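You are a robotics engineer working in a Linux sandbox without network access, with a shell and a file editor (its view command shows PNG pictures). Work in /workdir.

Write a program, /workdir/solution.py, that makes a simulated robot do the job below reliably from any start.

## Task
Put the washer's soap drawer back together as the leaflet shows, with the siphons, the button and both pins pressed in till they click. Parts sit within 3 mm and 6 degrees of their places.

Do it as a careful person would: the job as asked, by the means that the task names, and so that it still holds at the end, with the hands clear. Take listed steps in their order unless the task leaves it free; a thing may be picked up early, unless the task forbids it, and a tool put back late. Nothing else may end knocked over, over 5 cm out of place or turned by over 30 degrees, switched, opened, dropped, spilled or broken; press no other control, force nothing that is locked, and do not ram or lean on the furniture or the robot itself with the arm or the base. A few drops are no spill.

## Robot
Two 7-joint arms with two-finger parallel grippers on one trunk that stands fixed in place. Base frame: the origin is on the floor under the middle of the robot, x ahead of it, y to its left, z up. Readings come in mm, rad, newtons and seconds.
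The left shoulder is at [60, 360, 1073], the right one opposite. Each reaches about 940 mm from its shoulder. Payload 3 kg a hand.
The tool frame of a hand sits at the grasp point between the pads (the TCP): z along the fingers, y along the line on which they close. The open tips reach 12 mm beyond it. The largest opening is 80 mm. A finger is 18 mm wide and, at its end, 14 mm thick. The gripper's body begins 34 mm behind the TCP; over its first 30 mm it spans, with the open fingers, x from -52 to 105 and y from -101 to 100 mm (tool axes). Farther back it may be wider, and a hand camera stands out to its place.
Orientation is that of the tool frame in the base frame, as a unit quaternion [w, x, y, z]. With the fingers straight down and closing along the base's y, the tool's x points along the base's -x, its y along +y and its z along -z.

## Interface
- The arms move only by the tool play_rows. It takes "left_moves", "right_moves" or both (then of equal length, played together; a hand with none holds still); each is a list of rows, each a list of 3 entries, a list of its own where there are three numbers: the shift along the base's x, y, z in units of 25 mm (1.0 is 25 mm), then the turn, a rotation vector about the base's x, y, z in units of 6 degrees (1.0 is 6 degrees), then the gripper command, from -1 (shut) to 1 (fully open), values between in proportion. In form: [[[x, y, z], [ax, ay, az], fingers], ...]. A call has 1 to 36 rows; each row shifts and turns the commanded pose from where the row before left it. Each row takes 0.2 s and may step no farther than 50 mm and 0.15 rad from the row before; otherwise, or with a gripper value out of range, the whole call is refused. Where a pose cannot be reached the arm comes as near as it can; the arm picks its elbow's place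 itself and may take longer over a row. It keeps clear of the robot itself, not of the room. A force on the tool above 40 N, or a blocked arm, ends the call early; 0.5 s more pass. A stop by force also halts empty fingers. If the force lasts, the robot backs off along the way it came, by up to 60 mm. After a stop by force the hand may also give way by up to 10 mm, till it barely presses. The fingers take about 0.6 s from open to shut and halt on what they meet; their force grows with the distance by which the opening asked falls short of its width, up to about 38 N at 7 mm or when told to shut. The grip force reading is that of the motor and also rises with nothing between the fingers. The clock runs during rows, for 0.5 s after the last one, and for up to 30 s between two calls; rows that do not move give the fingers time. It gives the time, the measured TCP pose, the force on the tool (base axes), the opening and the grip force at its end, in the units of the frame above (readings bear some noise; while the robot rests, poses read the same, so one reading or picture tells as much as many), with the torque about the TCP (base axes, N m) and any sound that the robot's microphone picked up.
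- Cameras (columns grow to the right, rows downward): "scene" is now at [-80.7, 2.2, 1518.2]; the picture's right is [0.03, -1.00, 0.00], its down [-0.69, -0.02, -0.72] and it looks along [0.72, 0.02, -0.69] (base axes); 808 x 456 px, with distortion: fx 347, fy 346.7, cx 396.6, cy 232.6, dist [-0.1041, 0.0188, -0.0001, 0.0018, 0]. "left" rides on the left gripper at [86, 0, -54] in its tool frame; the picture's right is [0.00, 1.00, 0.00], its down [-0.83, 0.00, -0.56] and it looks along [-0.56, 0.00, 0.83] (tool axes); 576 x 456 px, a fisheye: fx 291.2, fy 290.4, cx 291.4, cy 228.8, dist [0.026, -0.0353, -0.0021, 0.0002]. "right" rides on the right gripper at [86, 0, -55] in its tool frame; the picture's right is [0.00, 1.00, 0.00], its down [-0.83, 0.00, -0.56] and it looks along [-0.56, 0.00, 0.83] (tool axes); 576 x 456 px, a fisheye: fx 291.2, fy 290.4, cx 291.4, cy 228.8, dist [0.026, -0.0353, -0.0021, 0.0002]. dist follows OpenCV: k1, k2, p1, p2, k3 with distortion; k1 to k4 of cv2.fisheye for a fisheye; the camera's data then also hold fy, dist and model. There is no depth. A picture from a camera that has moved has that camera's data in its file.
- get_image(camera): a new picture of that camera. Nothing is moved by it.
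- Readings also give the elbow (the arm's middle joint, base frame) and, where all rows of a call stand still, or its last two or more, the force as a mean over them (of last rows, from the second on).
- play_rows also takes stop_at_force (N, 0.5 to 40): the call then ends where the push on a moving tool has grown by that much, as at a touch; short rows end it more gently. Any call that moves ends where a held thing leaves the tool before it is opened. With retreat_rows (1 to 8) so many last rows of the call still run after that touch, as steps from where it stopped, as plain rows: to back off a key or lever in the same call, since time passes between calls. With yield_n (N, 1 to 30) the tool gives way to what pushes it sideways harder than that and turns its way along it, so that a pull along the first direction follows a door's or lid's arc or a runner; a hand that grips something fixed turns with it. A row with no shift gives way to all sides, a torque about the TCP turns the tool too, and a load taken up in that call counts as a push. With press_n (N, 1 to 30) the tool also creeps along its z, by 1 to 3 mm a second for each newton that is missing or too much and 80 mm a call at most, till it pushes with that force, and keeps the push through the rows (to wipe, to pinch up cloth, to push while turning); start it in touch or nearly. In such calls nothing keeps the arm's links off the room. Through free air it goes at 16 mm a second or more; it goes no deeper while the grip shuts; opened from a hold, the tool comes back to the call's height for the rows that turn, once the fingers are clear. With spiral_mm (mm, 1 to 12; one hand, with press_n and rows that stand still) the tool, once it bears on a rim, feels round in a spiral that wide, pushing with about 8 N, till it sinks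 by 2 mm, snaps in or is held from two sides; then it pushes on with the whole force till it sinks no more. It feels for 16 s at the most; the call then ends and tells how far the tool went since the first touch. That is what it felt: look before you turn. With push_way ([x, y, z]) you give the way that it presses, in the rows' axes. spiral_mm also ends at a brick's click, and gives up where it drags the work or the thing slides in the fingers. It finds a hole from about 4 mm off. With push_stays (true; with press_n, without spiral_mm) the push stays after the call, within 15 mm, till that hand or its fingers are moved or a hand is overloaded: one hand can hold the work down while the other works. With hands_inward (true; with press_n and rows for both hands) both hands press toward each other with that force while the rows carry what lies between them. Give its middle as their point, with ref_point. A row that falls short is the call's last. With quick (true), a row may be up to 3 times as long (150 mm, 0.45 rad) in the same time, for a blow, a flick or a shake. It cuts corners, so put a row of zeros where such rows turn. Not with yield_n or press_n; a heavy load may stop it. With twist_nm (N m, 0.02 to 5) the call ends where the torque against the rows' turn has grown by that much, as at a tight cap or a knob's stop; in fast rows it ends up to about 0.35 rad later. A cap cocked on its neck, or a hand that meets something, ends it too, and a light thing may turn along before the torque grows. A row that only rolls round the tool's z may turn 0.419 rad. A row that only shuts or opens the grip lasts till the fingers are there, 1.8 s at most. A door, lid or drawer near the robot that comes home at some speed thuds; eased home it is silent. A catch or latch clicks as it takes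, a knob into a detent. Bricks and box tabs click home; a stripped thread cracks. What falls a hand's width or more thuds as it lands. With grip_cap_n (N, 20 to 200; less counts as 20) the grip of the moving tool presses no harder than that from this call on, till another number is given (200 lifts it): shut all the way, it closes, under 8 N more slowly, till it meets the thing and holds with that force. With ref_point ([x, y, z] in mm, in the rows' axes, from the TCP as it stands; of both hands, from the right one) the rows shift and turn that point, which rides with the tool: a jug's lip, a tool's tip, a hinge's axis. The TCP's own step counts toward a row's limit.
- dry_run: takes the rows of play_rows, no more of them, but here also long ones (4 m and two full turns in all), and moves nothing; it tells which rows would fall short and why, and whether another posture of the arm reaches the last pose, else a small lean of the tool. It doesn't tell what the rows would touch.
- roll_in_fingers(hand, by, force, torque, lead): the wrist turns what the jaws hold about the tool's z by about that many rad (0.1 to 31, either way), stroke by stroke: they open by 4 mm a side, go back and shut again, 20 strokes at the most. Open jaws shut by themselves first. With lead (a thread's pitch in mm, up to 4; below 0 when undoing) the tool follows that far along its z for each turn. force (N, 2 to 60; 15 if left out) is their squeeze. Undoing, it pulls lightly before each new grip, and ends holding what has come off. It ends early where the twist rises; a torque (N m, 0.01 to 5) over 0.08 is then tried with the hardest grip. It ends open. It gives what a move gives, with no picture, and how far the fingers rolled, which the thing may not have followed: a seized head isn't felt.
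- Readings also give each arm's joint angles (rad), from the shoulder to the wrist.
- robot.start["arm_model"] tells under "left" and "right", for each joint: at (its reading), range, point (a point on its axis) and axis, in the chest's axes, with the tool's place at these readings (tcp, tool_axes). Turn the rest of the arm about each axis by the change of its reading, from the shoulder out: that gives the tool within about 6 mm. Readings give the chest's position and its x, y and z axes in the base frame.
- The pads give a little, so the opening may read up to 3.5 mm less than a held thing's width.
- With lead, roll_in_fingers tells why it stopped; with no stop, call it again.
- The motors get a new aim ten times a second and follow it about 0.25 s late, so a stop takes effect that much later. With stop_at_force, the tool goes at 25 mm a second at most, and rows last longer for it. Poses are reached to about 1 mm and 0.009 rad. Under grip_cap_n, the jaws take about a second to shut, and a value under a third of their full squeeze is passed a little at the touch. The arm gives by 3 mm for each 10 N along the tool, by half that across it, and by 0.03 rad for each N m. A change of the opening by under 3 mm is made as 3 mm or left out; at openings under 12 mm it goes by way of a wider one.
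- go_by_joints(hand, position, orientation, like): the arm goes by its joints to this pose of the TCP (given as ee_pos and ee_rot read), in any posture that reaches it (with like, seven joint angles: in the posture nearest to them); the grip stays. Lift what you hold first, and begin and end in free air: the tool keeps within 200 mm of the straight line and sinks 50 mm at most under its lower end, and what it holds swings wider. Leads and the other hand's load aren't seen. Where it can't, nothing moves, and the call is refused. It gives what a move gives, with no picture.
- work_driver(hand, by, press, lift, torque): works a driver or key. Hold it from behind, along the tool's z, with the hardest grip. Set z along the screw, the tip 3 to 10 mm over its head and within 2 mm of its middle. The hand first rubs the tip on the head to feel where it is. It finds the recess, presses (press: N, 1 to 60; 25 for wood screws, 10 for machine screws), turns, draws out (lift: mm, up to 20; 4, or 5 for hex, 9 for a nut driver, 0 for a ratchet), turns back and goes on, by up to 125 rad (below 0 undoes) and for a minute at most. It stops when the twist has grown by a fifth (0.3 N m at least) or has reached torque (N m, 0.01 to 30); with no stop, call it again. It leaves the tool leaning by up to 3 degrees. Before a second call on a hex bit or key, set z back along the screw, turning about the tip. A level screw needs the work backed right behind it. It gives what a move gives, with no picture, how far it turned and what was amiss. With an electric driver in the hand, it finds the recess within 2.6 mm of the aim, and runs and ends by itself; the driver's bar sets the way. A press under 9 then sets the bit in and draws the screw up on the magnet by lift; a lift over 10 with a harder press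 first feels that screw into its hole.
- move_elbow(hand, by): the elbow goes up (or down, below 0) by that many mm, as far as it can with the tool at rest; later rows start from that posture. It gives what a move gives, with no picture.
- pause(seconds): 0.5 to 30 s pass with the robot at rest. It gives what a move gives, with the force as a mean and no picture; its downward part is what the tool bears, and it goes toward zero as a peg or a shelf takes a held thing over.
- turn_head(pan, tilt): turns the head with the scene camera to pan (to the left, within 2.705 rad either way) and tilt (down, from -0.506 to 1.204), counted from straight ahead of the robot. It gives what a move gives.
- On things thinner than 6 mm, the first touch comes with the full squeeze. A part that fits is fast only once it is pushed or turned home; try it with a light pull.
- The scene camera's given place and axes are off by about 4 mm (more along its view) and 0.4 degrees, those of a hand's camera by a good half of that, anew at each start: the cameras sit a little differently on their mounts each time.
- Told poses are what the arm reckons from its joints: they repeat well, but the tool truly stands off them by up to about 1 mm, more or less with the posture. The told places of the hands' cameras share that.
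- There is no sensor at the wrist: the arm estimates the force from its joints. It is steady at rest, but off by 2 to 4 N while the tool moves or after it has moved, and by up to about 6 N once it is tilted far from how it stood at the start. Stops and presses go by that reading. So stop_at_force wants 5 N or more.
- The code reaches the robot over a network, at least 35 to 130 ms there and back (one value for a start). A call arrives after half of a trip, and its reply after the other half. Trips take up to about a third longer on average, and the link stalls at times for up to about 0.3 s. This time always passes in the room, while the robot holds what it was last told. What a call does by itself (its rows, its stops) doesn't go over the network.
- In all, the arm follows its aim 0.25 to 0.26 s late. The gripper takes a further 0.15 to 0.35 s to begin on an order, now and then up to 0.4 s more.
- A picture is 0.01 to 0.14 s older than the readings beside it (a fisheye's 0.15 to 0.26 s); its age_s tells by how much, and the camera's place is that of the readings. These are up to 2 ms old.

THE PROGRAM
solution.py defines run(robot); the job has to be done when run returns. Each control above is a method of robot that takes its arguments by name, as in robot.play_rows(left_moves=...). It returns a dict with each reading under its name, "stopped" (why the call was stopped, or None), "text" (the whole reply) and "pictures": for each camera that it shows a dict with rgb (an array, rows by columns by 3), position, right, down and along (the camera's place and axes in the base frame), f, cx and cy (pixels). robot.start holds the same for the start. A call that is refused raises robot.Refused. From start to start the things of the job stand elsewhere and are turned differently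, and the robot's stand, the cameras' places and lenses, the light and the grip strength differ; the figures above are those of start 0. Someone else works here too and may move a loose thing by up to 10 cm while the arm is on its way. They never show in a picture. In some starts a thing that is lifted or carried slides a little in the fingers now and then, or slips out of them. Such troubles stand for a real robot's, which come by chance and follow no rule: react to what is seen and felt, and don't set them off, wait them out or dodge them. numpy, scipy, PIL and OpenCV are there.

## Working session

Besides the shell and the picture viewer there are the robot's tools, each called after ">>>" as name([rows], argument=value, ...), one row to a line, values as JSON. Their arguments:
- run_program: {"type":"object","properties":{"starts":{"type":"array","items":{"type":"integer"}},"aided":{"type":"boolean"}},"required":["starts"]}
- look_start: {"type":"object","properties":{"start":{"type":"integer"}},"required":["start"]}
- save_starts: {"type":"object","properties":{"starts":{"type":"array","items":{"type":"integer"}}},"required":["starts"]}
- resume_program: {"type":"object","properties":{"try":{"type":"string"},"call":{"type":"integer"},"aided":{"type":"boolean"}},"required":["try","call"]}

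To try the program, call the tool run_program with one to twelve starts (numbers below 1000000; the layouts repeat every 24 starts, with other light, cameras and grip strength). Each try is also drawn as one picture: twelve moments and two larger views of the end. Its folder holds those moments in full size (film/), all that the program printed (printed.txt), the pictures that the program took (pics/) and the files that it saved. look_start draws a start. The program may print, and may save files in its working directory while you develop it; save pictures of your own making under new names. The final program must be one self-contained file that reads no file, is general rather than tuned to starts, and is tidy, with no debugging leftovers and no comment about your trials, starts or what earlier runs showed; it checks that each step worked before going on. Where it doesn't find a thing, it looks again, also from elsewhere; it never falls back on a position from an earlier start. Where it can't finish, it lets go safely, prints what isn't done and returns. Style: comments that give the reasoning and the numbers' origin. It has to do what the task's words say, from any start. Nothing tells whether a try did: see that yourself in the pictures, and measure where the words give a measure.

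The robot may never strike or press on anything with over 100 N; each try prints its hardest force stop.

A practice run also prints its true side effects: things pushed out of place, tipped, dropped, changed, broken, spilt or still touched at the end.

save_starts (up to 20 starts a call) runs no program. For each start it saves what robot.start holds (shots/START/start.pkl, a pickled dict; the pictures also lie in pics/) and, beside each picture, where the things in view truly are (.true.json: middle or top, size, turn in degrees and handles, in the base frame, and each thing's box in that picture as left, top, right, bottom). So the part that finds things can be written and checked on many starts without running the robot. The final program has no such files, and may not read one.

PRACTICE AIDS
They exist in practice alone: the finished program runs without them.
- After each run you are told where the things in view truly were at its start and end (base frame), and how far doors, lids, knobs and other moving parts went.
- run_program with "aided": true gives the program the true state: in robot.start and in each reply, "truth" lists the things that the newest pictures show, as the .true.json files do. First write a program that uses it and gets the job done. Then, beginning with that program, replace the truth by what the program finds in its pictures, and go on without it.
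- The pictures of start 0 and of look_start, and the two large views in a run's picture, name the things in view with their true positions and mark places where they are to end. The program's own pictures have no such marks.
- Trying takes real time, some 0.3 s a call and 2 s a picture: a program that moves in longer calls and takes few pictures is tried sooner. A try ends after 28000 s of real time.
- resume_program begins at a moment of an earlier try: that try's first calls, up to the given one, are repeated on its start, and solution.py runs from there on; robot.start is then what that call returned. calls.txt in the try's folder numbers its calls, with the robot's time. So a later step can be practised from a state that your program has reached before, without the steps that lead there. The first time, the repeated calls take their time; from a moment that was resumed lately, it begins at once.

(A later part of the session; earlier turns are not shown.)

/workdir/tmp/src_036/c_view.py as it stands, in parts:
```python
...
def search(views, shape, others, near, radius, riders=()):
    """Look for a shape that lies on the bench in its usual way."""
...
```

```bash
cd /workdir && cat src/b_shapes.py
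```

```text
# -------------------------------------------------------------------- shapes
# The sizes were measured in close pictures of the parts. Each shape has its origin in the
# middle of its underside and z up, as it stands in the finished drawer.

def corners(box, radius=0.):
    """The corners of a box (x0, x1, y0, y1, z0, z1), rounded off with this radius."""
    b = np.reshape(box, (3, 2)).astype(float)
    points = np.array(list(itertools.product(*(b + [radius, -radius]))))
    if not radius:
        return points
    ways = unit(np.array([w for w in itertools.product((0., 1.), repeat=3) if any(w)]))
    return np.vstack([p + radius * ways * np.sign(p - b.mean(1)) for p in points])


def circle(x, y, z, radius, n=24):
    a = np.arange(n) * 2 * np.pi / n
    return np.c_[x + radius * np.cos(a), y + radius * np.sin(a), np.full(n, float(z))]


def turned(*profile):
    """A convex turned piece from (radius, height) pairs."""
    return np.vstack([circle(0, 0, z, r) for r, z in profile])


def outline(z, *points):
    return np.array([(x, y, z) for x, y in points + points[:1]], float)


def window(x0, x1, y0, y1, z):
    return outline(z, (x0, y0), (x0, y1), (x1, y1), (x1, y0))


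def hole(x, y, z, radius):
    return circle(x, y, z, radius, 16)[np.arange(0, -17, -1)]


class Shape:
    """boxes: what it hides and what a hand would hit. walls: the same with its hollows left open.
    pieces: convex point sets that give its silhouette. rims: further edges, with the bright or
    coloured face on their left. rests: how it usually lies on the bench. repeat: the turn after
    which it looks the same."""

    def __init__(self, kind, colour, boxes, pieces=None, rims=(), rests=(np.eye(4),), repeat=360, walls=None):
        self.kind, self.colour, self.rims, self.repeat = kind, colour, rims, repeat
        self.boxes, self.walls = (np.array(b, float).reshape(-1, 3, 2) for b in (boxes, walls or boxes))
        self.pieces = [corners(b) for b in boxes] if pieces is None else pieces
        self.solid = self.pieces if kind in ('peg', 'cup') else [corners(b) for b in boxes]
        self.points = np.vstack(self.pieces or rims)
        self.middle = (self.points.min(0) + self.points.max(0)) / 2
        self.radius = np.linalg.norm(self.points - self.middle, axis=1).max()
        self.rests = [self.grounded(R @ shift(*-self.middle), 0) for R in rests]

    def grounded(self, T, level):
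        """The pose T raised or lowered till the shape touches that level."""
        return shift(z=level - apply(T, self.points)[:, 2].min()) @ T


def plate_shape(colour, shoulder, tab, top):
    return Shape('plate', colour, [(-1.5, 1.5, -37, 37, 0, shoulder), (-1.5, 1.5, -tab, tab, shoulder, top)])


def cup_shape(colour):
    """A beaded rim on a wall that tapers toward the foot."""
    ring = lambda x, y, z, r: [c + np.sign(c) * (x - r, y - r, 0) for c in circle(1e-6, 1e-6, z, r, 16)]
    return Shape('cup', colour, [(-31, 31, -25, 25, 0, 44)],
                 [np.array(ring(30.6, 24.2, 44, 1.5) + ring(31.2, 24.8, 43.4, 1.5) + ring(31.2, 24.8, 42.5, 1.5)),
                  np.array(ring(31.6, 25.4, 43, 4.3) + ring(29.8, 24, 0, 4.3))], repeat=180,
                 walls=[(-31, 31, -25, 25, 0, 2), (-5, 5, -5, 5, 0, 39), (-31, 31, -25, -22, 0, 44),
                        (-31, 31, 22, 25, 0, 44), (-31, -28, -25, 25, 0, 44), (28, 31, -25, 25, 0, 44)])


def peg_shape(colour, shank, head, lean):
    """shank and head are profiles for turned; lean is how it lies on its side."""
    (r, length), (R, top) = max(shank), (max(head)[0], head[-1][1])
    return Shape('peg', colour, [(-r, r, -r, r, 0, length), (-R, R, -R, R, length, top)],
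                 [turned(*shank, (r, length + 2)), turned(*head)], rests=[turn(Y, lean)])


def siphon_shape(colour):
    return peg_shape(colour, [(8.5, 0), (9, .6), (9, 40)], [(9, 40), (11.5, 42.4), (11.5, 52.6), (10.1, 54)], 86.5)


PIN = peg_shape('black', [(1.7, 0), (3, 2.5), (3, 20)], [(8, 20.1), (8, 31.8), (6.8, 33)], 92)
RIM = 55                        # height of the body's top
BODY = np.array([115, 68, RIM])  # its corner
GROOVES = 35, -25, -92          # where the plates stand along it
SLOTS = -50, 0, 50              # where they stand along the draining block
SHAPES = {
    # An A3 sheet on a white tent, leaning back and facing the robot; only its foot shows against the bench.
    'leaflet': Shape('stand', 'white', [(0, 60, -210, 210, 0, 297), (60, 120, -210, 210, 25, 225),
                                        (120, 185, -210, 210, 55, 150)], [],
                     [np.array([(0, 210, 100), (0, 210, 0), (0, -210, 0), (0, -210, 100.)])],
                     [turn(Z, -40) @ turn(Y, 27)], repeat=80),
    'body': Shape(
        'body', 'white', [(-115, 115, -68, 68, 0, RIM), (115, 122, -20, 20, 0, 50)], None,
        [outline(RIM, (115, -68), (115, 68), (-115, 68), (-115, 10), (95, 10), (95, -65), (-115, -65), (-115, -68)),
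         window(-64, 0, 13, 65, RIM), window(4, 68, 13, 65, RIM),
         hole(-98.5, 39, RIM, 4.6), hole(105, 42, RIM, 3.7), hole(105, -42, RIM, 3.7)],
        walls=[(-115, 115, -68, 68, 0, 4), (95, 115, -68, 68, 0, RIM), (115, 122, -20, 20, 0, 50),
               (-115, -112, -68, 10, 0, 39),                                                # low rear wall
               *((-115, 95, y, y + 3, 0, RIM) for y in (-68, 10, 65)),                      # long walls
               *((x0, x1, 10, 68, 0, RIM) for x0, x1 in ((-115, -64), (0, 4), (68, 95))),   # round the cups' bays
               *((x - 5, x + 5, y, y + 4, 0, RIM) for x in GROOVES for y in (-65, 6)),      # ribs
               *((x - 3, x + 3, 36, 42, 0, 64) for x in (-76, 80))]),                       # studs
    'front': Shape(
        'front', 'white', [(3, 11, -76, 76, 0, 70), (-24, 3, -55, 55, 55, 58), (11, 25, -46, 46, 22, 40),
                           (-5, 3, -26.5, 26.5, 0, 55)],
        [corners((3, 10.7, -76, 76, 0, 70), 2), corners((-24, 4, -55, 55, 56, 58))],
        [hole(-15.5, 42, 58, 4), hole(-15.5, -42, 58, 4)]),
    'draining block': Shape('stand', 'wood', [(-75, 75, -45, 45, 0, 22)], repeat=180),
    'pin holder': Shape('stand', 'wood', [(-22, 22, -68, 68, 0, 24)], repeat=180),
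    'divider': plate_shape('green', 50, 22, 65),
    'gate': plate_shape('blue', 46, 16, 66),
    'strainer': plate_shape('grey', 50, 13, 64),
    'bleach cup': cup_shape('yellow'),
    'softener cup': cup_shape('pink'),
    'cover': Shape(
        'cover', 'teal', [(-86, 86, 20, 27, 0, 3), (-86, 86, -27, -20, 0, 3), (66, 86, -27, 27, 0, 3),
                          (-86, -66, -27, 27, 0, 3), (-6, 6, -20, 20, 0, 18)], None,
        [hole(78, 0, 3, 3.7), hole(-78, 0, 3, 3.7)], repeat=180),
    'bleach siphon': siphon_shape('yellow'),
    'softener siphon': siphon_shape('pink'),
    'button': peg_shape('red', [(2.3, 0), (4, 2.5), (4, 16)], [(11, 16.1), (11, 27.7), (9.7, 29)], 91),
    'first pin': PIN,
    'second pin': PIN,
}


def hand_boxes(opening):
    """The gripper in its tool frame: fingers, body, the box on its back, camera, wrist."""
    g = opening / 2
    boxes = [(-9, 9, g, g + 14.5, -6, 12), (-10, 10, g + 8, g + 21, -14, -6), (-11, 11, g + 12, g + 27, -34, -14)]
    boxes += [(x0, x1, -y1, -y0, z0, z1) for x0, x1, y0, y1, z0, z1 in boxes]
    return np.array(boxes + [(-23, 23, -101, 101, -50, -34), (-32, 32, -104, 104, -110, -50),
                             (-52, -23, -21, 21, -92, -48), (72, 106, -13, 13, -78, -45),
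                             (23, 72, -6, 6, -100, -68), (-55, 55, -55, 55, -250, -100)], float).reshape(-1, 3, 2)


def pad_shape(opening):
    """The edges of the two black finger pads as the hand's own camera sees them."""
    g = opening / 2
    lines = [np.array([(9, g + .5, 9.5), (9, g + 9.3, 9.5), (9, g + 9.3, -5.5)]),
             np.array([(8, g + 8, -5.5), (-9, g + 8, -5.5), (-9, g + 1, -5.5)])]
    return Shape('pads', 'dark', [], [], [l[::-1] for l in lines] + [l * [1, -1, 1] for l in lines])
```

```bash
cd /workdir && cat > t60.py <<'E'
import glob,re,collections
st=collections.defaultdict(list)
for f in sorted(glob.glob('runs/0[23]*/log.txt')):
    if int(f[5:8])<27: continue
    L=open(f).read().split('\n'); downs=0; start=0
    for i,l in enumerate(L):
        if '] grasp' in l: downs=0; start=i
        if '] down' in l: downs+=1
        m=re.search(r'SEATED (.*?) true',l)
        if m:
            st[m[1]].append(downs//2)
            if downs>2: print(f[5:-8],m[1],downs//2,start,i)
for k,v in st.items(): print(k,collections.Counter(v))
E
python t60.py
```

```text
027_start48 front 2 177 189
027_start49 front 2 164 176
027_start51 second pin 2 217 239
028_start54 softener siphon 2 112 134
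028_start54 front 2 190 202
028_start55 front 2 167 180
028_start55 first pin 2 189 212
028_start56 bleach siphon 2 78 98
028_start56 front 2 159 171
028_start57 front 2 153 165
028_start58 front 2 151 163
028_start61 front 2 191 203
028_start63 front 2 153 168
028_start64 softener siphon 3 103 141
028_start64 first pin 2 200 225
028_start65 front 2 161 173
030_start66 first pin 2 164 184
030_start67 front 2 159 172
030_start68 front 2 167 179
030_start69 front 2 150 165
030_start71 bleach siphon 3 61 89
030_start71 front 2 159 171
030_start71 second pin 3 202 237
030_start72 button 3 138 168
030_start72 front 2 180 192
030_start72 first pin 2 200 225
030_start77 front 2 158 170
032_start76 second pin 2 216 236
032_start79 front 2 166 179
032_start79 second pin 2 215 239
032_start80 strainer 3 26 70
032_start83 bleach siphon 2 66 87
032_start83 front 2 151 163
032_start84 softener siphon 2 104 125
032_start86 front 2 153 166
032_start87 front 2 148 160
033_start103 strainer 2 33 46
033_start103 bleach cup 2 50 64
033_start103 front 2 167 179
033_start105 front 2 164 179
033_start90 front 2 149 161
033_start92 front 2 162 174
033_start93 first pin 2 175 200
033_start94 front 2 161 173
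033_start95 bleach siphon 2 62 80
033_start95 front 2 155 168
033_start97 front 2 152 164
033_start97 first pin 3 173 200
033_start98 strainer 6 32 79
033_start98 bleach cup 2 83 96
036_start115 front 2 147 159
036_start116 front 2 166 178
036_start117 front 2 173 185
036_start118 front 2 161 173
036_start121 bleach siphon 2 66 87
036_start121 front 2 163 176
036_start121 second pin 2 221 243
036_start126 second pin 2 228 256
036_start132 front 2 166 181
036_start133 front 2 167 180
036_start157 front 2 171 183
divider Counter({1: 68})
gate Counter({1: 67})
strainer Counter({1: 61, 3: 1, 2: 1, 6: 1})
bleach cup Counter({1: 63, 2: 2})
softener cup Counter({1: 65})
bleach siphon Counter({1: 61, 2: 4, 3: 1})
softener siphon Counter({1: 63, 2: 2, 3: 1})
cover Counter({1: 66})
button Counter({1: 64, 3: 1})
front Counter({2: 35, 1: 28})
first pin Counter({1: 57, 2: 5, 3: 1})
second pin Counter({1: 57, 2: 5, 3: 1})
```

```bash
cd /workdir && sed -n 48,66p runs/033_start103/log.txt | cut -c1-200; echo; sed -n 28,98p runs/033_start98/log.txt | cut -c1-200; echo; sed -n 160,180p runs/036_start116/log.txt | cut -c1-200
```

```text
[114] == checkpoint bleach cup
[115] travel left 856 2.2 0.4 [-0.9 -0.6  0.4  2.6  0.3  1.1 -0.7]
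[117] locate bleach cup v024 0.96 0.98/289 [ 1.1 -0.1 -0.1  0.   0.   0.2]
[122] grasp bleach cup 8.7 10
[124] travel right 868 2.3 0.2 [ 0.5  0.7 -0.   1.6  0.   0.8  0.6]
[125] locate body v025 0.98 0.98/485 [-0.6  0.4 -1.   0.   0.  -0. ]
[125] load bleach cup v026 0.33/247 [-0.1  0.  -0.1  0.  -0.1  0.1] 8.7
[125] load bleach cup v027 0.92/235 [-2.8 -0.   0.6 -0.  -1.  -0.5] 8.7
[127] locate body v028 0.97 0.97/545 [-0.3  0.2 -0.6  0.   0.  -0.1]
[127] load bleach cup v029 0.91/235 [-0.   0.   0.1 -0.  -0.   0. ] 8.7
[129] down [ 1.3 -0.  54.1  0.1  0.   0.1] F [1.3 0.  0.7] 8.7
[130]    >> stopped in row 7 (right hand): felt
[130] down [ 0.7  0.3 49.6 -0.   0.2 -0. ] F [0.2 0.2 1.5] 8.7
[132] locate body v030 0.99 0.99/541 [-0.2 -0.  -0.9  0.   0.   0.1]
[132] load bleach cup v031 0.87/234 [ 0.1  0.   0.5 -0.   0.1  0.3] 8.7
[134] down [ 0.2 -0.1 54.4 -0.1 -0.3 -0.2] F [ 1.2 -0.4  2.1] 8.7
[137] down [-0.3  0.2  0.3  0.1 -0.3 -0.2] F [ 0.  -0.6  0.9] 8.7
[140] SEATED bleach cup true []
[140] == checkpoint softener cup

[69] down [-0.6  0.3 54.1 -0.4 -0.  -0. ] F [-1.1  0.6  1.3] 31.2
[72] down [-0.2  0.7  0.1 -0.1  0.  -0. ] F [0.  0.5 4.5] 31.2
[75] SEATED gate true []
[75] == checkpoint strainer
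[77] locate strainer v014 0.88 0.89/88 [ 0.3 -1.3 -0.6 -0.2  0.5 -0. ]
[82] grasp strainer 25.0 26.0
[85] locate body v015 0.94 0.95/292 [ 0.4 -0.8 -0.6  0.   0.  -0. ]
[85] load strainer v016 0.97/146 [-1.   0.   3.6  0.1  0.3 -0. ] 25.0
[87] locate body v017 0.96 0.96/304 [-0.2  0.5 -0.   0.   0.   0. ]
[87] load strainer v018 0.63/144 [ 0.5  0.   0.2  0.  -3.3 -0. ] 25.0
[87] miss [-1.4 -1.   2.6  0.2  3.3 -0.4]
[89] locate body v019 0.95 0.95/301 [-0.4  0.  -0.2  0.   0.  -0. ]
[89] load strainer v020 0.77/146 [ 0.   0.  -1.4  0.2 -2.  -0.1] 25.0
[89] miss [ 0.1  0.   2.1 -0.1 -1.2  0.2]
[91] locate body v021 0.96 0.96/303 [ 0.4 -0.2  0.   0.   0.   0.2]
[91] load strainer v022 0.78/147 [-0.2 -0.  -2.2  0.2 -1.3 -0.1] 25.0
[93] down [ 0.8 -0.1 53.6  0.3  0.1 -0.1] F [-1.1  0.5  0.9] 25.0
[96]    >> stopped in row 5 (left hand): felt
[96] down [-0.  -0.   4.7  0.3  0.1 -0.1] F [0.6 1.3 0.8] 25.0
[98] locate body v023 0.95 0.95/302 [ 1.5  0.1 -0.5  0.   0.  -0.2]
[98] load strainer v024 0.77/146 [-0.1  0.  -1.6  0.2 -1.6  0. ] 25.0
[100] down [ 1.9 -0.1 53.8 -0.2 -0.1 -0.1] F [-0.8 -0.6  1.3] 25.0
[103]    >> stopped in row 5 (left hand): felt
[103] down [-0.5 -0.4  4.8 -0.1 -0.2  0.4] F [0.1 0.5 1.7] 25.0
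[105] locate body v025 0.95 0.95/303 [ 0.9 -0.4 -0.2  0.   0.  -0.5]
[105] load strainer v026 0.79/149 [-0.3  0.  -2.7  0.3 -1.2 -0.2] 25.0
[107] down [ 1.7  0.6 54.9 -0.2  0.  -0. ] F [-0.5  0.7  1.8] 25.0
[110]    >> stopped in row 5 (left hand): felt
[110] down [-0.2  0.3  5.3  0.2 -0.   0.1] F [-0.8  1.4  1. ] 25.0
[112] locate body v027 0.96 0.96/304 [ 1.3 -0.5 -0.5  0.   0.  -0.5]
[112] load strainer v028 0.79/150 [-0.3  0.  -2.7  0.2 -1.3  0. ] 25.0
[114] down [ 1.3 -0.1 54.6 -0.4  0.1 -0.2] F [ 0.5 -0.8  0.2] 25.0
[117]    >> stopped in row 5 (left hand): felt
[117] down [-0.7  0.   5.5  0.1  0.1 -0. ] F [-1.3 -1.2  0.4] 25.0
[118] TROUBLE the strainer does not go into its place
[120] locate body v029 0.94 0.94/291 [ 1.4 -0.2 -0.6  0.   0.  -0.1]
[120] load strainer v030 0.97/145 [-0.7  0.   3.3  0.2 -0.1 -0.1] 25.0
[122] locate body v031 0.96 0.96/305 [-0.6 -0.5 -0.7  0.   0.  -0. ]
[122] load strainer v032 0.77/146 [ 0.2  0.  -1.3  0.2 -2.6  0.1] 25.0
[122] miss [-0.9  0.   5.2 -0.3  2.5  0. ]
[124] locate body v033 0.97 0.97/304 [ 0.3 -0.2 -0.8  0.   0.   0. ]
[124] load strainer v034 0.76/147 [-0.2  0.  -2.4  0.3 -1.6  0. ] 25.0
[126] down [ 1.2 -0.  54.6 -0.1  0.4 -0. ] F [-2.2  0.8 -0.8] 25.0
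[129]    >> stopped in row 5 (left hand): felt
[129] down [-0.8 -0.   5.8  0.1 -0.1 -0. ] F [ 0.  -1.1 -0.1] 25.0
[131] locate body v035 0.96 0.96/301 [ 0.8  0.7 -0.5  0.   0.  -0.1]
[131] load strainer v036 0.80/147 [-0.8 -0.   3.4  0.3 -0.3  0.1] 25.0
[131] miss [ 1.6 -0.9 -4.5 -0.1 -1.1  0.1]
[133] locate body v037 0.96 0.96/307 [-0.3  0.3 -0.2  0.   0.  -0.1]
[133] load strainer v038 0.82/145 [-0.8  0.   3.4  0.3 -0.4  0. ] 25.0
[135] down [ 0.6  0.4 54.5  0.  -0.1  0.3] F [-1.   0.4  0.4] 25.0
[138] down [-0.6  0.5 -0.2  0.  -0.1  0.3] F [-1.2  0.9  0.7] 25.0
[141] SEATED strainer true []
[141] == checkpoint bleach cup
[143] travel right 828 0.8 0.3 [-1.5 -0.9  2.4  1.6  0.7  0.9 -1.3]
[144] locate bleach cup v039 0.95 0.99/285 [ 2.4  2.  -0.1  0.   0.  -0.3]
[149] grasp bleach cup 8.6 10
[150] unwind right 0 [-1.6 -1.   2.5  1.5  0.7  0.9 -1.3]
[154] locate body v040 0.91 0.91/202 [ 0.4 -1.4 -0.9  0.   0.  -0.1]
[154] load bleach cup v041 0.87/253 [ 0.  -0.   1.6 -0.   0.  -8.9] 8.6
[156] locate body v042 0.91 0.92/221 [-0.8  0.7 -1.6  0.   0.  -0.2]
[156] load bleach cup v043 0.86/254 [ 0.1  0.   1.6 -0.   0.  -9.1] 8.6
[158] down [-0.3  0.4 54.  -0.   0.   0. ] F [-1.6  0.8 -0.2] 8.6
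[159]    >> stopped in row 7 (right hand): felt
[159] down [-1.2 -0.5 50.1 -0.1  0.1  0. ] F [-1.5 -0.5 -0.3] 8.6
[161] locate body v044 0.93 0.93/223 [ 0.7 -0.6 -1.2  0.   0.   0.2]
[161] load bleach cup v045 0.71/254 [  0.1   0.    2.    0.1   0.1 -10.3] 8.6
[163] down [-0.2  0.3 54.2  0.1  0.1  0. ] F [-0.7  0.2  0.3] 8.6
[166] down [ 0.2 -0.2  0.4  0.1  0.   0.2] F [-1.4 -0.8  1.2] 8.6
[169] SEATED bleach cup true []
[169] == checkpoint softener cup

[296] press [ 0.   0.   3.8  0.  -0.  -0. ] F [-6.9  3.6 26.2] 19.9
[297]    >> heard: snap
[297] press [-0.   0.   2.8  0.  -0.  -0. ] F [-7.6  4.3 28. ] 19.9
[300] snapped True
[300] SEATED button true []
[300] == checkpoint front
[302] locate front v058 0.90 0.95/286 [-0.   0.5 -0.1  0.   0.  -0. ]
[307] grasp front 7.6 8
[310] locate body v059 0.83 0.83/356 [ 1.9  0.1 -1.   0.   0.   0.3]
[310] load front v060 0.96/291 [-0.4 -0.1  0.4  0.2  0.2 -0.1] 7.6
[312] locate body v061 0.84 0.84/362 [-0.2 -0.  -0.5  0.   0.  -0.1]
[312] load front v062 0.98/292 [-0.4 -0.1  0.5  0.2  0.2 -0. ] 7.6
[314] down [-0.1  0.1 53.5 -0.2 -0.4  0.1] F [ 0.5 -0.2 -0.6] 7.6
[315]    >> stopped in row 7 (left hand): felt
[315] down [-0.   0.2 49.8 -0.3 -0.6 -0. ] F [0.5 0.8 0.5] 7.6
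[317] locate body v063 0.84 0.84/362 [ 0.1  0.1 -0.9  0.   0.   0. ]
[317] load front v064 0.97/292 [-0.4 -0.1  0.5  0.1  0.2  0. ] 7.6
[319] down [ 0.4  0.3 52.8 -0.1 -0.   0.2] F [ 0.6 -0.6  0.5] 7.6
[322] down [-0.1 -0.   0.5 -0.2  0.1  0.2] F [1.6 0.7 1.9] 7.6
[325] SEATED front true []
[325] == checkpoint first pin
```

```bash
cd /workdir && cat dev.py | head -60; cat src/c_view.py | sed -n 1,330p
```

```text
import pickle,glob,json,os,sys,time
for f in sorted(glob.glob('/workdir/src/*.py')): exec(compile(open(f).read(),f,'exec'))
np.set_printoptions(precision=2,suppress=True,linewidth=170)
def qpose(p,q):
    T=shift(*p); T[:3,:3]=Rotation.from_quat([*q[1:],q[0]]).as_matrix(); return T
class FakeRobot: pass
def arms_of(s):
    st=pickle.load(open(f'/workdir/shots/{s%24}/start.pkl','rb')); r=FakeRobot(); r.start=st; A={}
    for h in ('left','right'):
        A[h]=Arm(r,dict(st),h); A[h].share=A[h].calibrate(st['pictures'][h])
        A[h].survey=[ldview(f'/workdir/sv/{s%24}/{h}{i}.pkl',A[h]) for i in range(4)]; A[h].balance(A[h].survey)
    return A
def ldview(f,arm):
    p,r=pickle.load(open(f,'rb')); arm.readings.update(r); v=arm.view(p); v.r=r; return v
def draw(view,items,sc=3,others=(),pad=25,label='',crop=True,mount=None):
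    im=cv2.resize(np.ascontiguousarray(view.picture['rgb'][:,:,::-1]),None,fx=sc,fy=sc,interpolation=cv2.INTER_CUBIC); allp=[]
    for shape,T in items:
        pts,px,n,s=visible_edges(view,shape,T,others)
        if len(px)<1: continue
        m,c=find_edges(view,shape.colour,px,n,2.); allp.append(px)
        for u,mm,cc in zip(px,m,c):
            cv2.circle(im,tuple(np.round((u+.5)*sc-.5).astype(int)),1,(0,255,0) if cc>.2 and abs(mm)<1.2 else (0,0,255),-1)
    if allp and crop:
        a=np.vstack(allp); lo=np.maximum((a.min(0)-pad)*sc,0).astype(int); hi=((a.max(0)+pad)*sc).astype(int); im=im[lo[1]:hi[1],lo[0]:hi[0]]
    im=im[::-1,::-1].copy(); cv2.putText(im,label,(4,14),0,.5,(0,255,255),1); return im
def tile(ims,cols,out,maxw=1900):
    H=max(i.shape[0] for i in ims); W=max(i.shape[1] for i in ims)
    ims=[cv2.copyMakeBorder(i,0,H-i.shape[0],0,W-i.shape[1],0) for i in ims]
    while len(ims)%cols: ims.append(ims[0]*0)
    o=np.vstack([np.hstack(ims[i:i+cols]) for i in range(0,len(ims),cols)])
    if o.shape[1]>maxw: o=cv2.resize(o,None,fx=maxw/o.shape[1],fy=maxw/o.shape[1],interpolation=cv2.INTER_AREA)
    cv2.imwrite(out,o)
def at(x,y,yaw,z=740): return shift(x,y,z)@turn(Z,yaw)
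def pfit(views,make,p0,T,others=(),free=ON_BENCH,reach=3,frame=None):
    """fit shape parameters by coordinate search on the robust edge miss"""
    p=np.array(p0,float)
    def cost(p,T):
        sh=make(*p); c=0;n=0
        for v in views:
            pts,px,nm,s=visible_edges(v,sh,T,others)
            if len(px)<3: continue
            m,cl=find_edges(v,sh.colour,px,nm,2.5); m=m-.15
            c+=np.sum(np.where(cl>.1,np.log1p((m/.4)**2),3.)); n+=len(m)
        return c/max(n,1)
    for step in (1.,.5,.5,.25,.25,.1):
        T=fit(views,make(*p),T,others,free=free,reach=reach,frame=frame).pose; reach=1.5
        best=cost(p,T)
        for k in range(len(p)):
            for sg in (1,-1):
                while True:
                    q=p.copy(); q[k]+=sg*step; c=cost(q,T)
                    if c<best-1e-3: best,p=c,q
                    else: break
    f=fit(views,make(*p),T,others,free=free,reach=1.5,frame=frame)
    return p,f,best
def rect(view,T,ur,vr,sc=8,grid=5,gain=1,label=''):
    """ortho view of the plane z=0 of T"""
    u=np.arange(ur[0]*sc,ur[1]*sc)/sc; v=np.arange(vr[1]*sc,vr[0]*sc,-1)/sc
    P=np.zeros((len(v),len(u),3)); P[...,0]=u[None]; P[...,1]=v[:,None]
    m=view.project(apply(T,P)).astype(np.float32)
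# ------------------------------------------------------------------ pictures

BENCH = 740.                            # height of the bench top
BENCH_CHROMA = np.array([.14, -.18])    # its log R/G and log B/G where white things have about 0


def ramp(v, zero, one):
    return np.clip((v - zero) / (one - zero), 0, 1)


class View:
    """A fisheye picture taken from the pose tool @ mount. white is the camera's colour of a
    neutral thing (log R/G, log B/G) and its usual log brightness of the bench."""

    def __init__(self, picture, tool, mount, opening, white):
        self.picture, self.tool, self.opening, self.white = picture, tool, opening, white
        self.pose = tool @ mount
        rgb = np.asarray(picture['rgb'], np.float32)
        self.rgb = cv2.GaussianBlur(rgb, (0, 0), .6)
        self.linear = cv2.GaussianBlur((rgb / 255) ** 2.2, (0, 0), .6)   # edges are unbiased in linear light
        self.size = np.array(rgb.shape[1::-1])
        self.maps = {}

    @property
    def eye(self):
        return self.pose[:3, 3]

    def project(self, points, pose=None):
        pose = self.pose if pose is None else pose
        c = (points - pose[:3, 3]) @ pose[:3, :3]
        p = self.picture
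        r = np.hypot(c[..., 0], c[..., 1])
        t = np.minimum(np.arctan2(r, c[..., 2]), 1.45)
        s = t * np.polyval([*p['dist'][3::-1], 1], t * t) / np.maximum(r, 1e-9)
        return np.stack([p['cx'] + p['f'] * s * c[..., 0], p['cy'] + p['fy'] * s * c[..., 1]], -1)

    def rays(self, pixels):
        """The inverse of project, as unit vectors."""
        p, t = self.picture, np.linspace(0, 1.45, 200)
        flat = (pixels - [p['cx'], p['cy']]) / [p['f'], p['fy']]
        t = np.interp(np.linalg.norm(flat, axis=1), t * np.polyval([*p['dist'][3::-1], 1], t * t), t)
        return np.c_[unit(flat) * np.sin(t)[:, None], np.cos(t)] @ self.pose[:3, :3].T

    def inside(self, pixels, border=6):
        """True for pixels in the frame and in the lens's lit circle, whose radius is 1.02 f."""
        p = self.picture
        lit = np.hypot(pixels[..., 0] - p['cx'], pixels[..., 1] - p['cy']) < 1.02 * p['f'] - border
        return lit & ((pixels > border) & (pixels < self.size - border)).all(-1)

    def sees(self, points, others=(), grow=1.):
        """True for points in the picture that neither the hand nor the others (boxes, pose) hide."""
        ok = self.inside(self.project(points))
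        for boxes, pose in [(hand_boxes(self.opening)[:8], self.tool), *others]:
            ok[ok] = ~hidden(self.eye, points[ok], pose, boxes, grow)
        return ok

    def sample(self, image, pixels):
        u = pixels.astype(np.float32)
        return cv2.remap(image, u[..., 0], u[..., 1], cv2.INTER_LINEAR, borderMode=cv2.BORDER_REPLICATE)

    def tones(self):
        """Log brightness over the bench's, and the chroma log R/G and log B/G."""
        if 'tones' not in self.maps:
            log = np.log(self.rgb + 4)
            a, b = log[..., 0] - log[..., 1] - self.white[0], log[..., 2] - log[..., 1] - self.white[1]
            light = log.mean(-1)
            bench = np.hypot(a - BENCH_CHROMA[0], b - BENCH_CHROMA[1]) < .06
            level = np.median(light[bench]) if bench.mean() > .05 else self.white[2]
            self.maps['tones'] = light - level, a, b
        return self.maps['tones']

    def colour(self, name):
        """How much each pixel looks like this colour, 0 to 1. The limits lie between the tones
        measured on the parts, in sun and shade, and those of the bench, whose a - b is 0.32."""
        if name not in self.maps:
            light, a, b = self.tones()
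            neutral = ramp(a - b, .24, .14) * ramp(np.hypot(a, b), .25, .17)
            self.maps[name] = {
                'bright': lambda: ramp(light, -1.5, 1.2),
                'dark': lambda: ramp(light, .3, -2.),
                'white': lambda: neutral * ramp(light, -.6, -.15),
                'grey': lambda: ramp(a - b, .28, .16) * ramp(np.hypot(a, b), .3, .2) * (1 - .3 * ramp(light, .2, .45)),
                'black': lambda: ramp(a - b, .33, .18) * ramp(np.hypot(a, b), .3, .2) * ramp(light, .05, -.35),
                'wood': lambda: ramp(a - b + .3 * light, .36, .46) * ramp(-b - 2.3 * a, .2, .1) * ramp(b, -.15, -.2),
                'yellow': lambda: ramp(-b - 2.3 * a, .08, .3) * ramp(b, -.25, -.4) * ramp(a, -.06, 0),
                'pink': lambda: ramp(a + b, .06, .22) * ramp(b - .1 * a, -.08, -.02) * ramp(a, .03, .12),
                'red': lambda: ramp(a, .28, .5) * ramp(b - .1 * a, -.01, -.06) * ramp(b, -.35, -.25),
                'teal': lambda: ramp(a, -.06, -.22) * ramp(np.abs(b) + .2 * a, .08, .03),
                'blue': lambda: ramp(b - a, .05, .25) * ramp(b + .3 * a, 0, .06) * ramp(a, .05, -.02),
                'green': lambda: ramp(a, .02, -.12) * ramp(b, -.14, -.26),
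            }[name]().astype(np.float32)
        return self.maps[name]


def first_hit(eye, rays, T, boxes, grow=0.):
    """How many times its length each ray goes from the eye till it meets the boxes at the pose T."""
    start = (eye - T[:3, 3]) @ T[:3, :3]
    way = rays @ T[:3, :3]
    way[np.abs(way) < 1e-9] = 1e-9
    lo, hi = ((boxes[:, :, k] + g - start) / way[:, None] for k, g in ((0, -grow), (1, grow)))
    near, far = np.minimum(lo, hi).max(-1), np.maximum(lo, hi).min(-1)
    return np.where((near < far) & (far > 0), near, np.inf).min(1, initial=np.inf)


def hidden(eye, points, T, boxes, grow=0.):
    return first_hit(eye, points - eye, T, boxes, grow) < 1


def cross(a, b):
    return a[..., [1, 2, 0]] * b[..., [2, 0, 1]] - a[..., [2, 0, 1]] * b[..., [1, 2, 0]]


def along_line(line, step):
    """Points at even steps along a polyline, each with its direction. The 0.6 mm on either
    side of a sharp corner are left out, since blur rounds the corner."""
    sides = line[1:] - line[:-1]
    lengths = np.linalg.norm(sides, axis=1)
    ways, ends = unit(sides), np.cumsum(lengths)
    s = np.arange(step / 2, ends[-1], step)
    i = np.searchsorted(ends, s)
    left, gone = ends[i] - s, s - ends[i] + lengths[i]
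    sharp = dot(ways, np.roll(ways, 1, 0)) < .5
    keep = ~(sharp[i] & (gone < .6) | np.roll(sharp, -1)[i] & (left < .6))
    return (line[i] + gone[:, None] * ways[i])[keep], ways[i][keep]


def silhouette(shape, eye, step):
    """Points on the shape's outline as seen from the eye, all in the shape's frame, and for
    each the direction that leads out of the outline."""
    loops, walls, points, outward = [], [], [], []
    for piece in shape.pieces:
        rays = unit(piece - eye)
        ahead = unit(rays.mean(0))
        u = unit(cross(ahead, np.eye(3)[np.argmin(np.abs(ahead))]))
        flat = rays @ np.array([u, cross(ahead, u)]).T / np.maximum(rays @ ahead, .02)[:, None]
        order = cv2.convexHull(flat.astype(np.float32), returnPoints=False)[:, 0]
        order = np.append(order, order[0])
        loops.append(piece[order])
        walls.append(unit(cross(rays[order[1:]], rays[order[:-1]])))
    for i, loop in enumerate(loops):
        p, way = along_line(loop, step)
        out = unit(cross(way, p - eye))
        free = np.ones(len(p), bool)
        for wall in walls[:i] + walls[i + 1:]:
            free &= ((p + .8 * out - eye) @ wall.T).max(1) > 0
        points.append(p[free])
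        outward.append(out[free])
    return np.vstack(points), np.vstack(outward)


def rim_points(shape, rim, eye, step):
    """The like of silhouette for one of the shape's rims."""
    p, way = along_line(rim, min(step, np.linalg.norm(np.ptp(rim, axis=0)) / 5))
    free = ~hidden(eye, p + .3 * unit(eye - p) + .1 * Z, np.eye(4), shape.boxes, -.2)
    return p[free], unit(cross(p - eye, way))[free]


def visible_edges(view, shape, T, others):
    """The edge points of a shape at T that can be seen: the points (own frame), their pixels,
    their outward normals in the picture and the pixels per mm along those."""
    eye = (view.eye - T[:3, 3]) @ T[:3, :3]
    step = np.clip(np.linalg.norm(eye - shape.middle) / 90, 1, 3) * max(1, shape.radius / 80)
    edges = [rim_points(shape, rim, eye, step) for rim in shape.rims]
    if shape.pieces and shape.kind != 'body':   # the body's foot is blurred by its shadow
        edges.append(silhouette(shape, eye, step))
    points, outward = (np.vstack(e) for e in zip(*edges))
    if shape.kind != 'pads':
        ok = view.sees(apply(T, points), others, 1.2)
        if shape.kind == 'body':   # where an outer wall shows, its foot would be taken for its top
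            ok &= ~((np.abs(points) > BODY - .01) & (eye * np.sign(points) > BODY))[:, :2].any(1)
        points, outward = points[ok], outward[ok]
    pixels = view.project(apply(T, points))
    way = view.project(apply(T, points + .2 * unit(cross(outward, points - eye)))) - pixels
    normals = unit(way[:, ::-1] * [1, -1])
    scale = dot(view.project(apply(T, points + .2 * outward)) - pixels, normals) / .2
    return points, pixels, normals * np.sign(scale)[:, None], np.abs(scale)


def find_edges(view, colour, pixels, normals, reach, plain=False):
    """For each pixel the signed distance along its normal to the best step within reach that
    has the colour on its inner side, and how clear that step is (0 for none). With plain, the
    outer side may be another shade of that colour."""
    s = np.arange(-np.ceil(reach) - 3, np.ceil(reach) + 3.1, .5)
    across = normals[:, ::-1] * [1, -1]
    lines = [pixels[:, None] + s[:, None] * normals[:, None] + t * across[:, None] for t in (-1, 0, 1)]
    profile = lambda image: sum(view.sample(image, u) for u in lines) / 3
    at = lambda a, k: a[:, 6 + k:len(s) - 6 + k]
    rgb, linear, like = profile(view.rgb), profile(view.linear), profile(view.colour(colour))
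    if colour == 'grey':   # in the light thrown back by wood it has the bench's hue, but is far darker
        like = np.maximum(like, ramp(profile(view.colour('dark')), .4, .55))
    step = np.linalg.norm(at(rgb, 1) - at(rgb, -1), axis=-1)
    slope = [np.linalg.norm(at(linear, k + 1) - at(linear, k - 1), axis=-1) for k in (-1, 0, 1)]
    contrast = np.maximum(at(like, -3), at(like, -5)) - (at(like, 3) + at(like, 5)) / 2
    if colour in ('white', 'black', 'dark'):   # these also stand out by brightness alone
        shade = profile(view.colour('bright' if colour == 'white' else 'dark'))
        contrast = np.maximum(contrast, 8 * (at(shade, -2) - at(shade, 2)) * ramp(at(like, -3), .1, .4))
    if plain:
        contrast = np.maximum(contrast, .4 * ramp(at(like, -4), .2, .6) * ramp(step, 5, 15))
    clear = (slope[1] >= slope[0]) * (slope[1] > slope[2]) * ramp(contrast, .1, .5) * ramp(step, 2, 9)
    best = np.argmax(clear * np.minimum(step, 40) ** .5 * np.exp(-(s[6:-6] / reach) ** 2), 1)
    lo, mid, hi, clear = (g[np.arange(len(best)), best] for g in (*slope, clear))
    return s[6:-6][best] + np.clip(.25 * (hi - lo) / np.maximum(2 * mid - lo - hi, 1e-9), -.25, .25), clear


# share: the part of the visible edge found where it should be; rough: the same within about a mm;
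# count: the edge points visible; mount: the correction to the camera's pose.
Fit = namedtuple('Fit', 'pose share rough count mount')
FIXED = (0,) * 6
ON_BENCH = (30, 30, .7, 0, 0, 30)


def fit(views, shape, T, others=(), free=ON_BENCH, frame=None, reach=6., mount_free=FIXED, plain=False, riders=()):
    """Move a shape till its edges lie on those in the views. free is how far each of the six
    ways of nudge may be off (0 holds it), in the frame given, by default the base's axes at
    the shape's middle. mount_free does the same for the camera. reach is how far off the
    edges may be at first. riders (shape, pose in the shape's frame) move along and lend their
    edges; these count less toward the end, since a rider has a mm of play."""
    frame = shift(*apply(T, shape.middle)) if frame is None else frame
    local, members = inverse(frame) @ T, [(shape, np.eye(4)), *riders]
    prior = np.r_[free, mount_free, .2].astype(float)   # last: blur may grow a shape by 0.2 px
    used = np.flatnonzero(prior)
    x, shares = np.zeros(13), []
    place = lambda v: frame @ nudge(v[:6]) @ local
    for mm in [reach * .6 ** k for k in range(8) if reach * .6 ** k > 1.] + [1., .7, .5]:
        terms = []
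        here, moved = place(x), {k: x + .05 * np.eye(13)[k] for k in used[:-1]}
        moved = {k: (place(v), nudge(v[6:12])) for k, v in moved.items()}
        for view, (i, (member, on)) in itertools.product(views, enumerate(members)):
            hiders = [*others, *((s.boxes, here @ p) for s, p in members[:i] + members[i + 1:])]
            view.pose, rest = view.pose @ nudge(x[6:12]), view.pose
            points, pixels, normals, scale = visible_edges(view, member, here @ on, hiders)
            view.pose = rest
            if len(points) < 4:
                continue
            px = np.clip(max(mm, 1.5 * bool(i)) * np.median(scale), 1.5, 25)
            miss, clear = find_edges(view, member.colour, pixels, normals, 1.3 * px, plain)
            J = np.ones((len(points), 13))
            for k, (there, mount) in moved.items():
                J[:, k] = dot(view.project(apply(there @ on, points), rest @ mount) - pixels, normals) / .05
            terms.append((J[:, used], miss - x[12], clear, np.full(len(miss), .4 * px)))
        if not terms:
            return Fit(T, 0., 0., 0, np.eye(4))
        J, miss, clear, spread = (np.concatenate(a) for a in zip(*terms))
        move = np.zeros(len(used))
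        for _ in range(4):   # Cauchy weights; neighbouring points err alike, hence the 0.3
            w = .3 * clear / (1 + ((miss - J @ move) / spread) ** 2) / spread ** 2
            move = np.linalg.solve(J.T @ (J * w[:, None]) + np.diag(prior[used] ** -2),
                                   J.T @ (w * miss) - x[used] / prior[used] ** 2)
        x[used] += move
        shares.append(np.mean((clear > .2) & (np.abs(miss - J @ move) < 2 * spread)))
    return Fit(place(x), shares[-1], max(shares[-3:]), len(miss), nudge(x[6:12]))


def contrast(views, shape, T, others, shifts=np.zeros((1, 3)), margin=0.):
    """How much more of the shape's colour lies just inside its outline than outside (up to 1),
    for each small shift of T. A mostly hidden outline counts for less."""
    total, seen, most = np.zeros(len(shifts)), 0, 1
    for view in views:
        eye = (view.eye - T[:3, 3]) @ T[:3, :3]
        points, outward = (silhouette(shape, eye, shape.radius / 9) if shape.pieces else
                           rim_points(shape, shape.rims[0], eye, shape.radius / 15))
        blur = np.linalg.norm(eye - shape.middle) / 200   # 1.5 px
        ok = view.sees(apply(T, points + blur * outward), others)
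        most = max(most, len(ok))
        if ok.any():
            inner, outer = (view.project(apply(T, (points + d * outward)[ok]))
                            for d in (-np.clip(margin, blur, 3), max(margin, 1.3 * blur)))
            moves = view.project(apply(T, points[ok]) + shifts[:, None]) - view.project(apply(T, points[ok]))
            inner, outer = (view.sample(view.colour(shape.colour), pixels + moves) for pixels in (inner, outer))
            total += (inner - outer).sum(1)
            seen += ok.sum()
    return total / max(seen, .6 * most * len(views), 1)


Found = namedtuple('Found', 'score pose')


def printed(views, T):
    """From 0 to 1 for print on a sheet at T. The leaflet shows a step at a fifth of its points,
    the wall behind the bench, whose edge can pass for its foot, at a twentieth."""
    points = apply(T, list(itertools.product([0], range(-190, 191, 8), range(15, 200, 8))))
    steps = [False]
    for view in views:
        seen = points[view.sees(points)]
        if len(seen):
            here, beside = view.sample(view.tones()[0],
                                       view.project(np.array([seen, seen + 5 * (T[:3, 1] + T[:3, 2])])))
            steps += list(np.abs(here - beside) > .2)
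    return ramp(np.mean(steps), .03, .15)


def rated(views, shape, result, others):
    """A fit's pose with a score from 0 to 1 for its edges and its colour together."""
    score = np.sqrt(result.share * max(0, contrast(views, shape, result.pose, others)[0]))
    return Found(score * (printed(views, result.pose) if shape is SHAPES['leaflet'] else 1), result.pose)


def colour_peaks(views, shape, others, near, radius):
    """The places within radius of near where the views agree most on the shape's colour."""
    cell = np.clip(shape.radius / 8, 3, 8)
    axis = np.arange(-radius, radius + 1, cell)
    grid = np.stack(np.broadcast_arrays(near[0] + axis[:, None], near[1] + axis,
                                        BENCH + apply(shape.rests[0], shape.middle)[2]), -1)
    total, seen = np.zeros(grid.shape[:2]), np.zeros(grid.shape[:2])
    for view in views:
        free = np.ones(view.size[::-1], np.float32)
        for boxes, pose in [(hand_boxes(view.opening)[:8], view.tool), *others]:
            for box in boxes:
                c = apply(pose, corners(box + [-2, 2]))
                pixels = view.project((c[:, None] + c).reshape(-1, 3) / 2)   # the fisheye bends the edges
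                if view.inside(pixels, -60).any():
                    cv2.fillConvexPoly(free, cv2.convexHull(pixels.astype(np.int32)), 0)
        pixels = view.project(grid)
        weight = view.inside(pixels) * view.sample(free, pixels)
        total += weight * view.sample(view.colour(shape.colour), pixels)
        seen += weight
    spread = min(shape.radius / 3, 35) / cell
    level = total / (seen + .3)
    level = (cv2.GaussianBlur(level, (0, 0), spread)
             - .9 * (shape.kind == 'peg') * cv2.GaussianBlur(level, (0, 0), 3 * spread))   # a peg lies apart
    peaks = (level >= cv2.dilate(level, np.ones((int(3 * spread) | 1,) * 2))) & (level > max(.02, .2 * level.max()))
    if shape.kind != 'stand':   # what has to be picked up lies within the arms' 940 mm
        peaks &= np.hypot(grid[..., 0] - 60, np.abs(grid[..., 1]) - 360) < 930
    return grid[peaks][np.argsort(-level[peaks])[:6]]


def best_views(views, point, others, count=3):
    """The nearest few of the views that show this point or its surroundings."""
    around = point + circle(0, 0, 0, 25, 6)
    worth = [v.sees(around, others).mean() / np.linalg.norm(v.eye - point) ** 2 for v in views]
```

>>> save_starts(starts=[134])

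```text
shots/134: start.pkl, pics/000_scene.true.json, pics/000_right.true.json, pics/000_left.true.json
```

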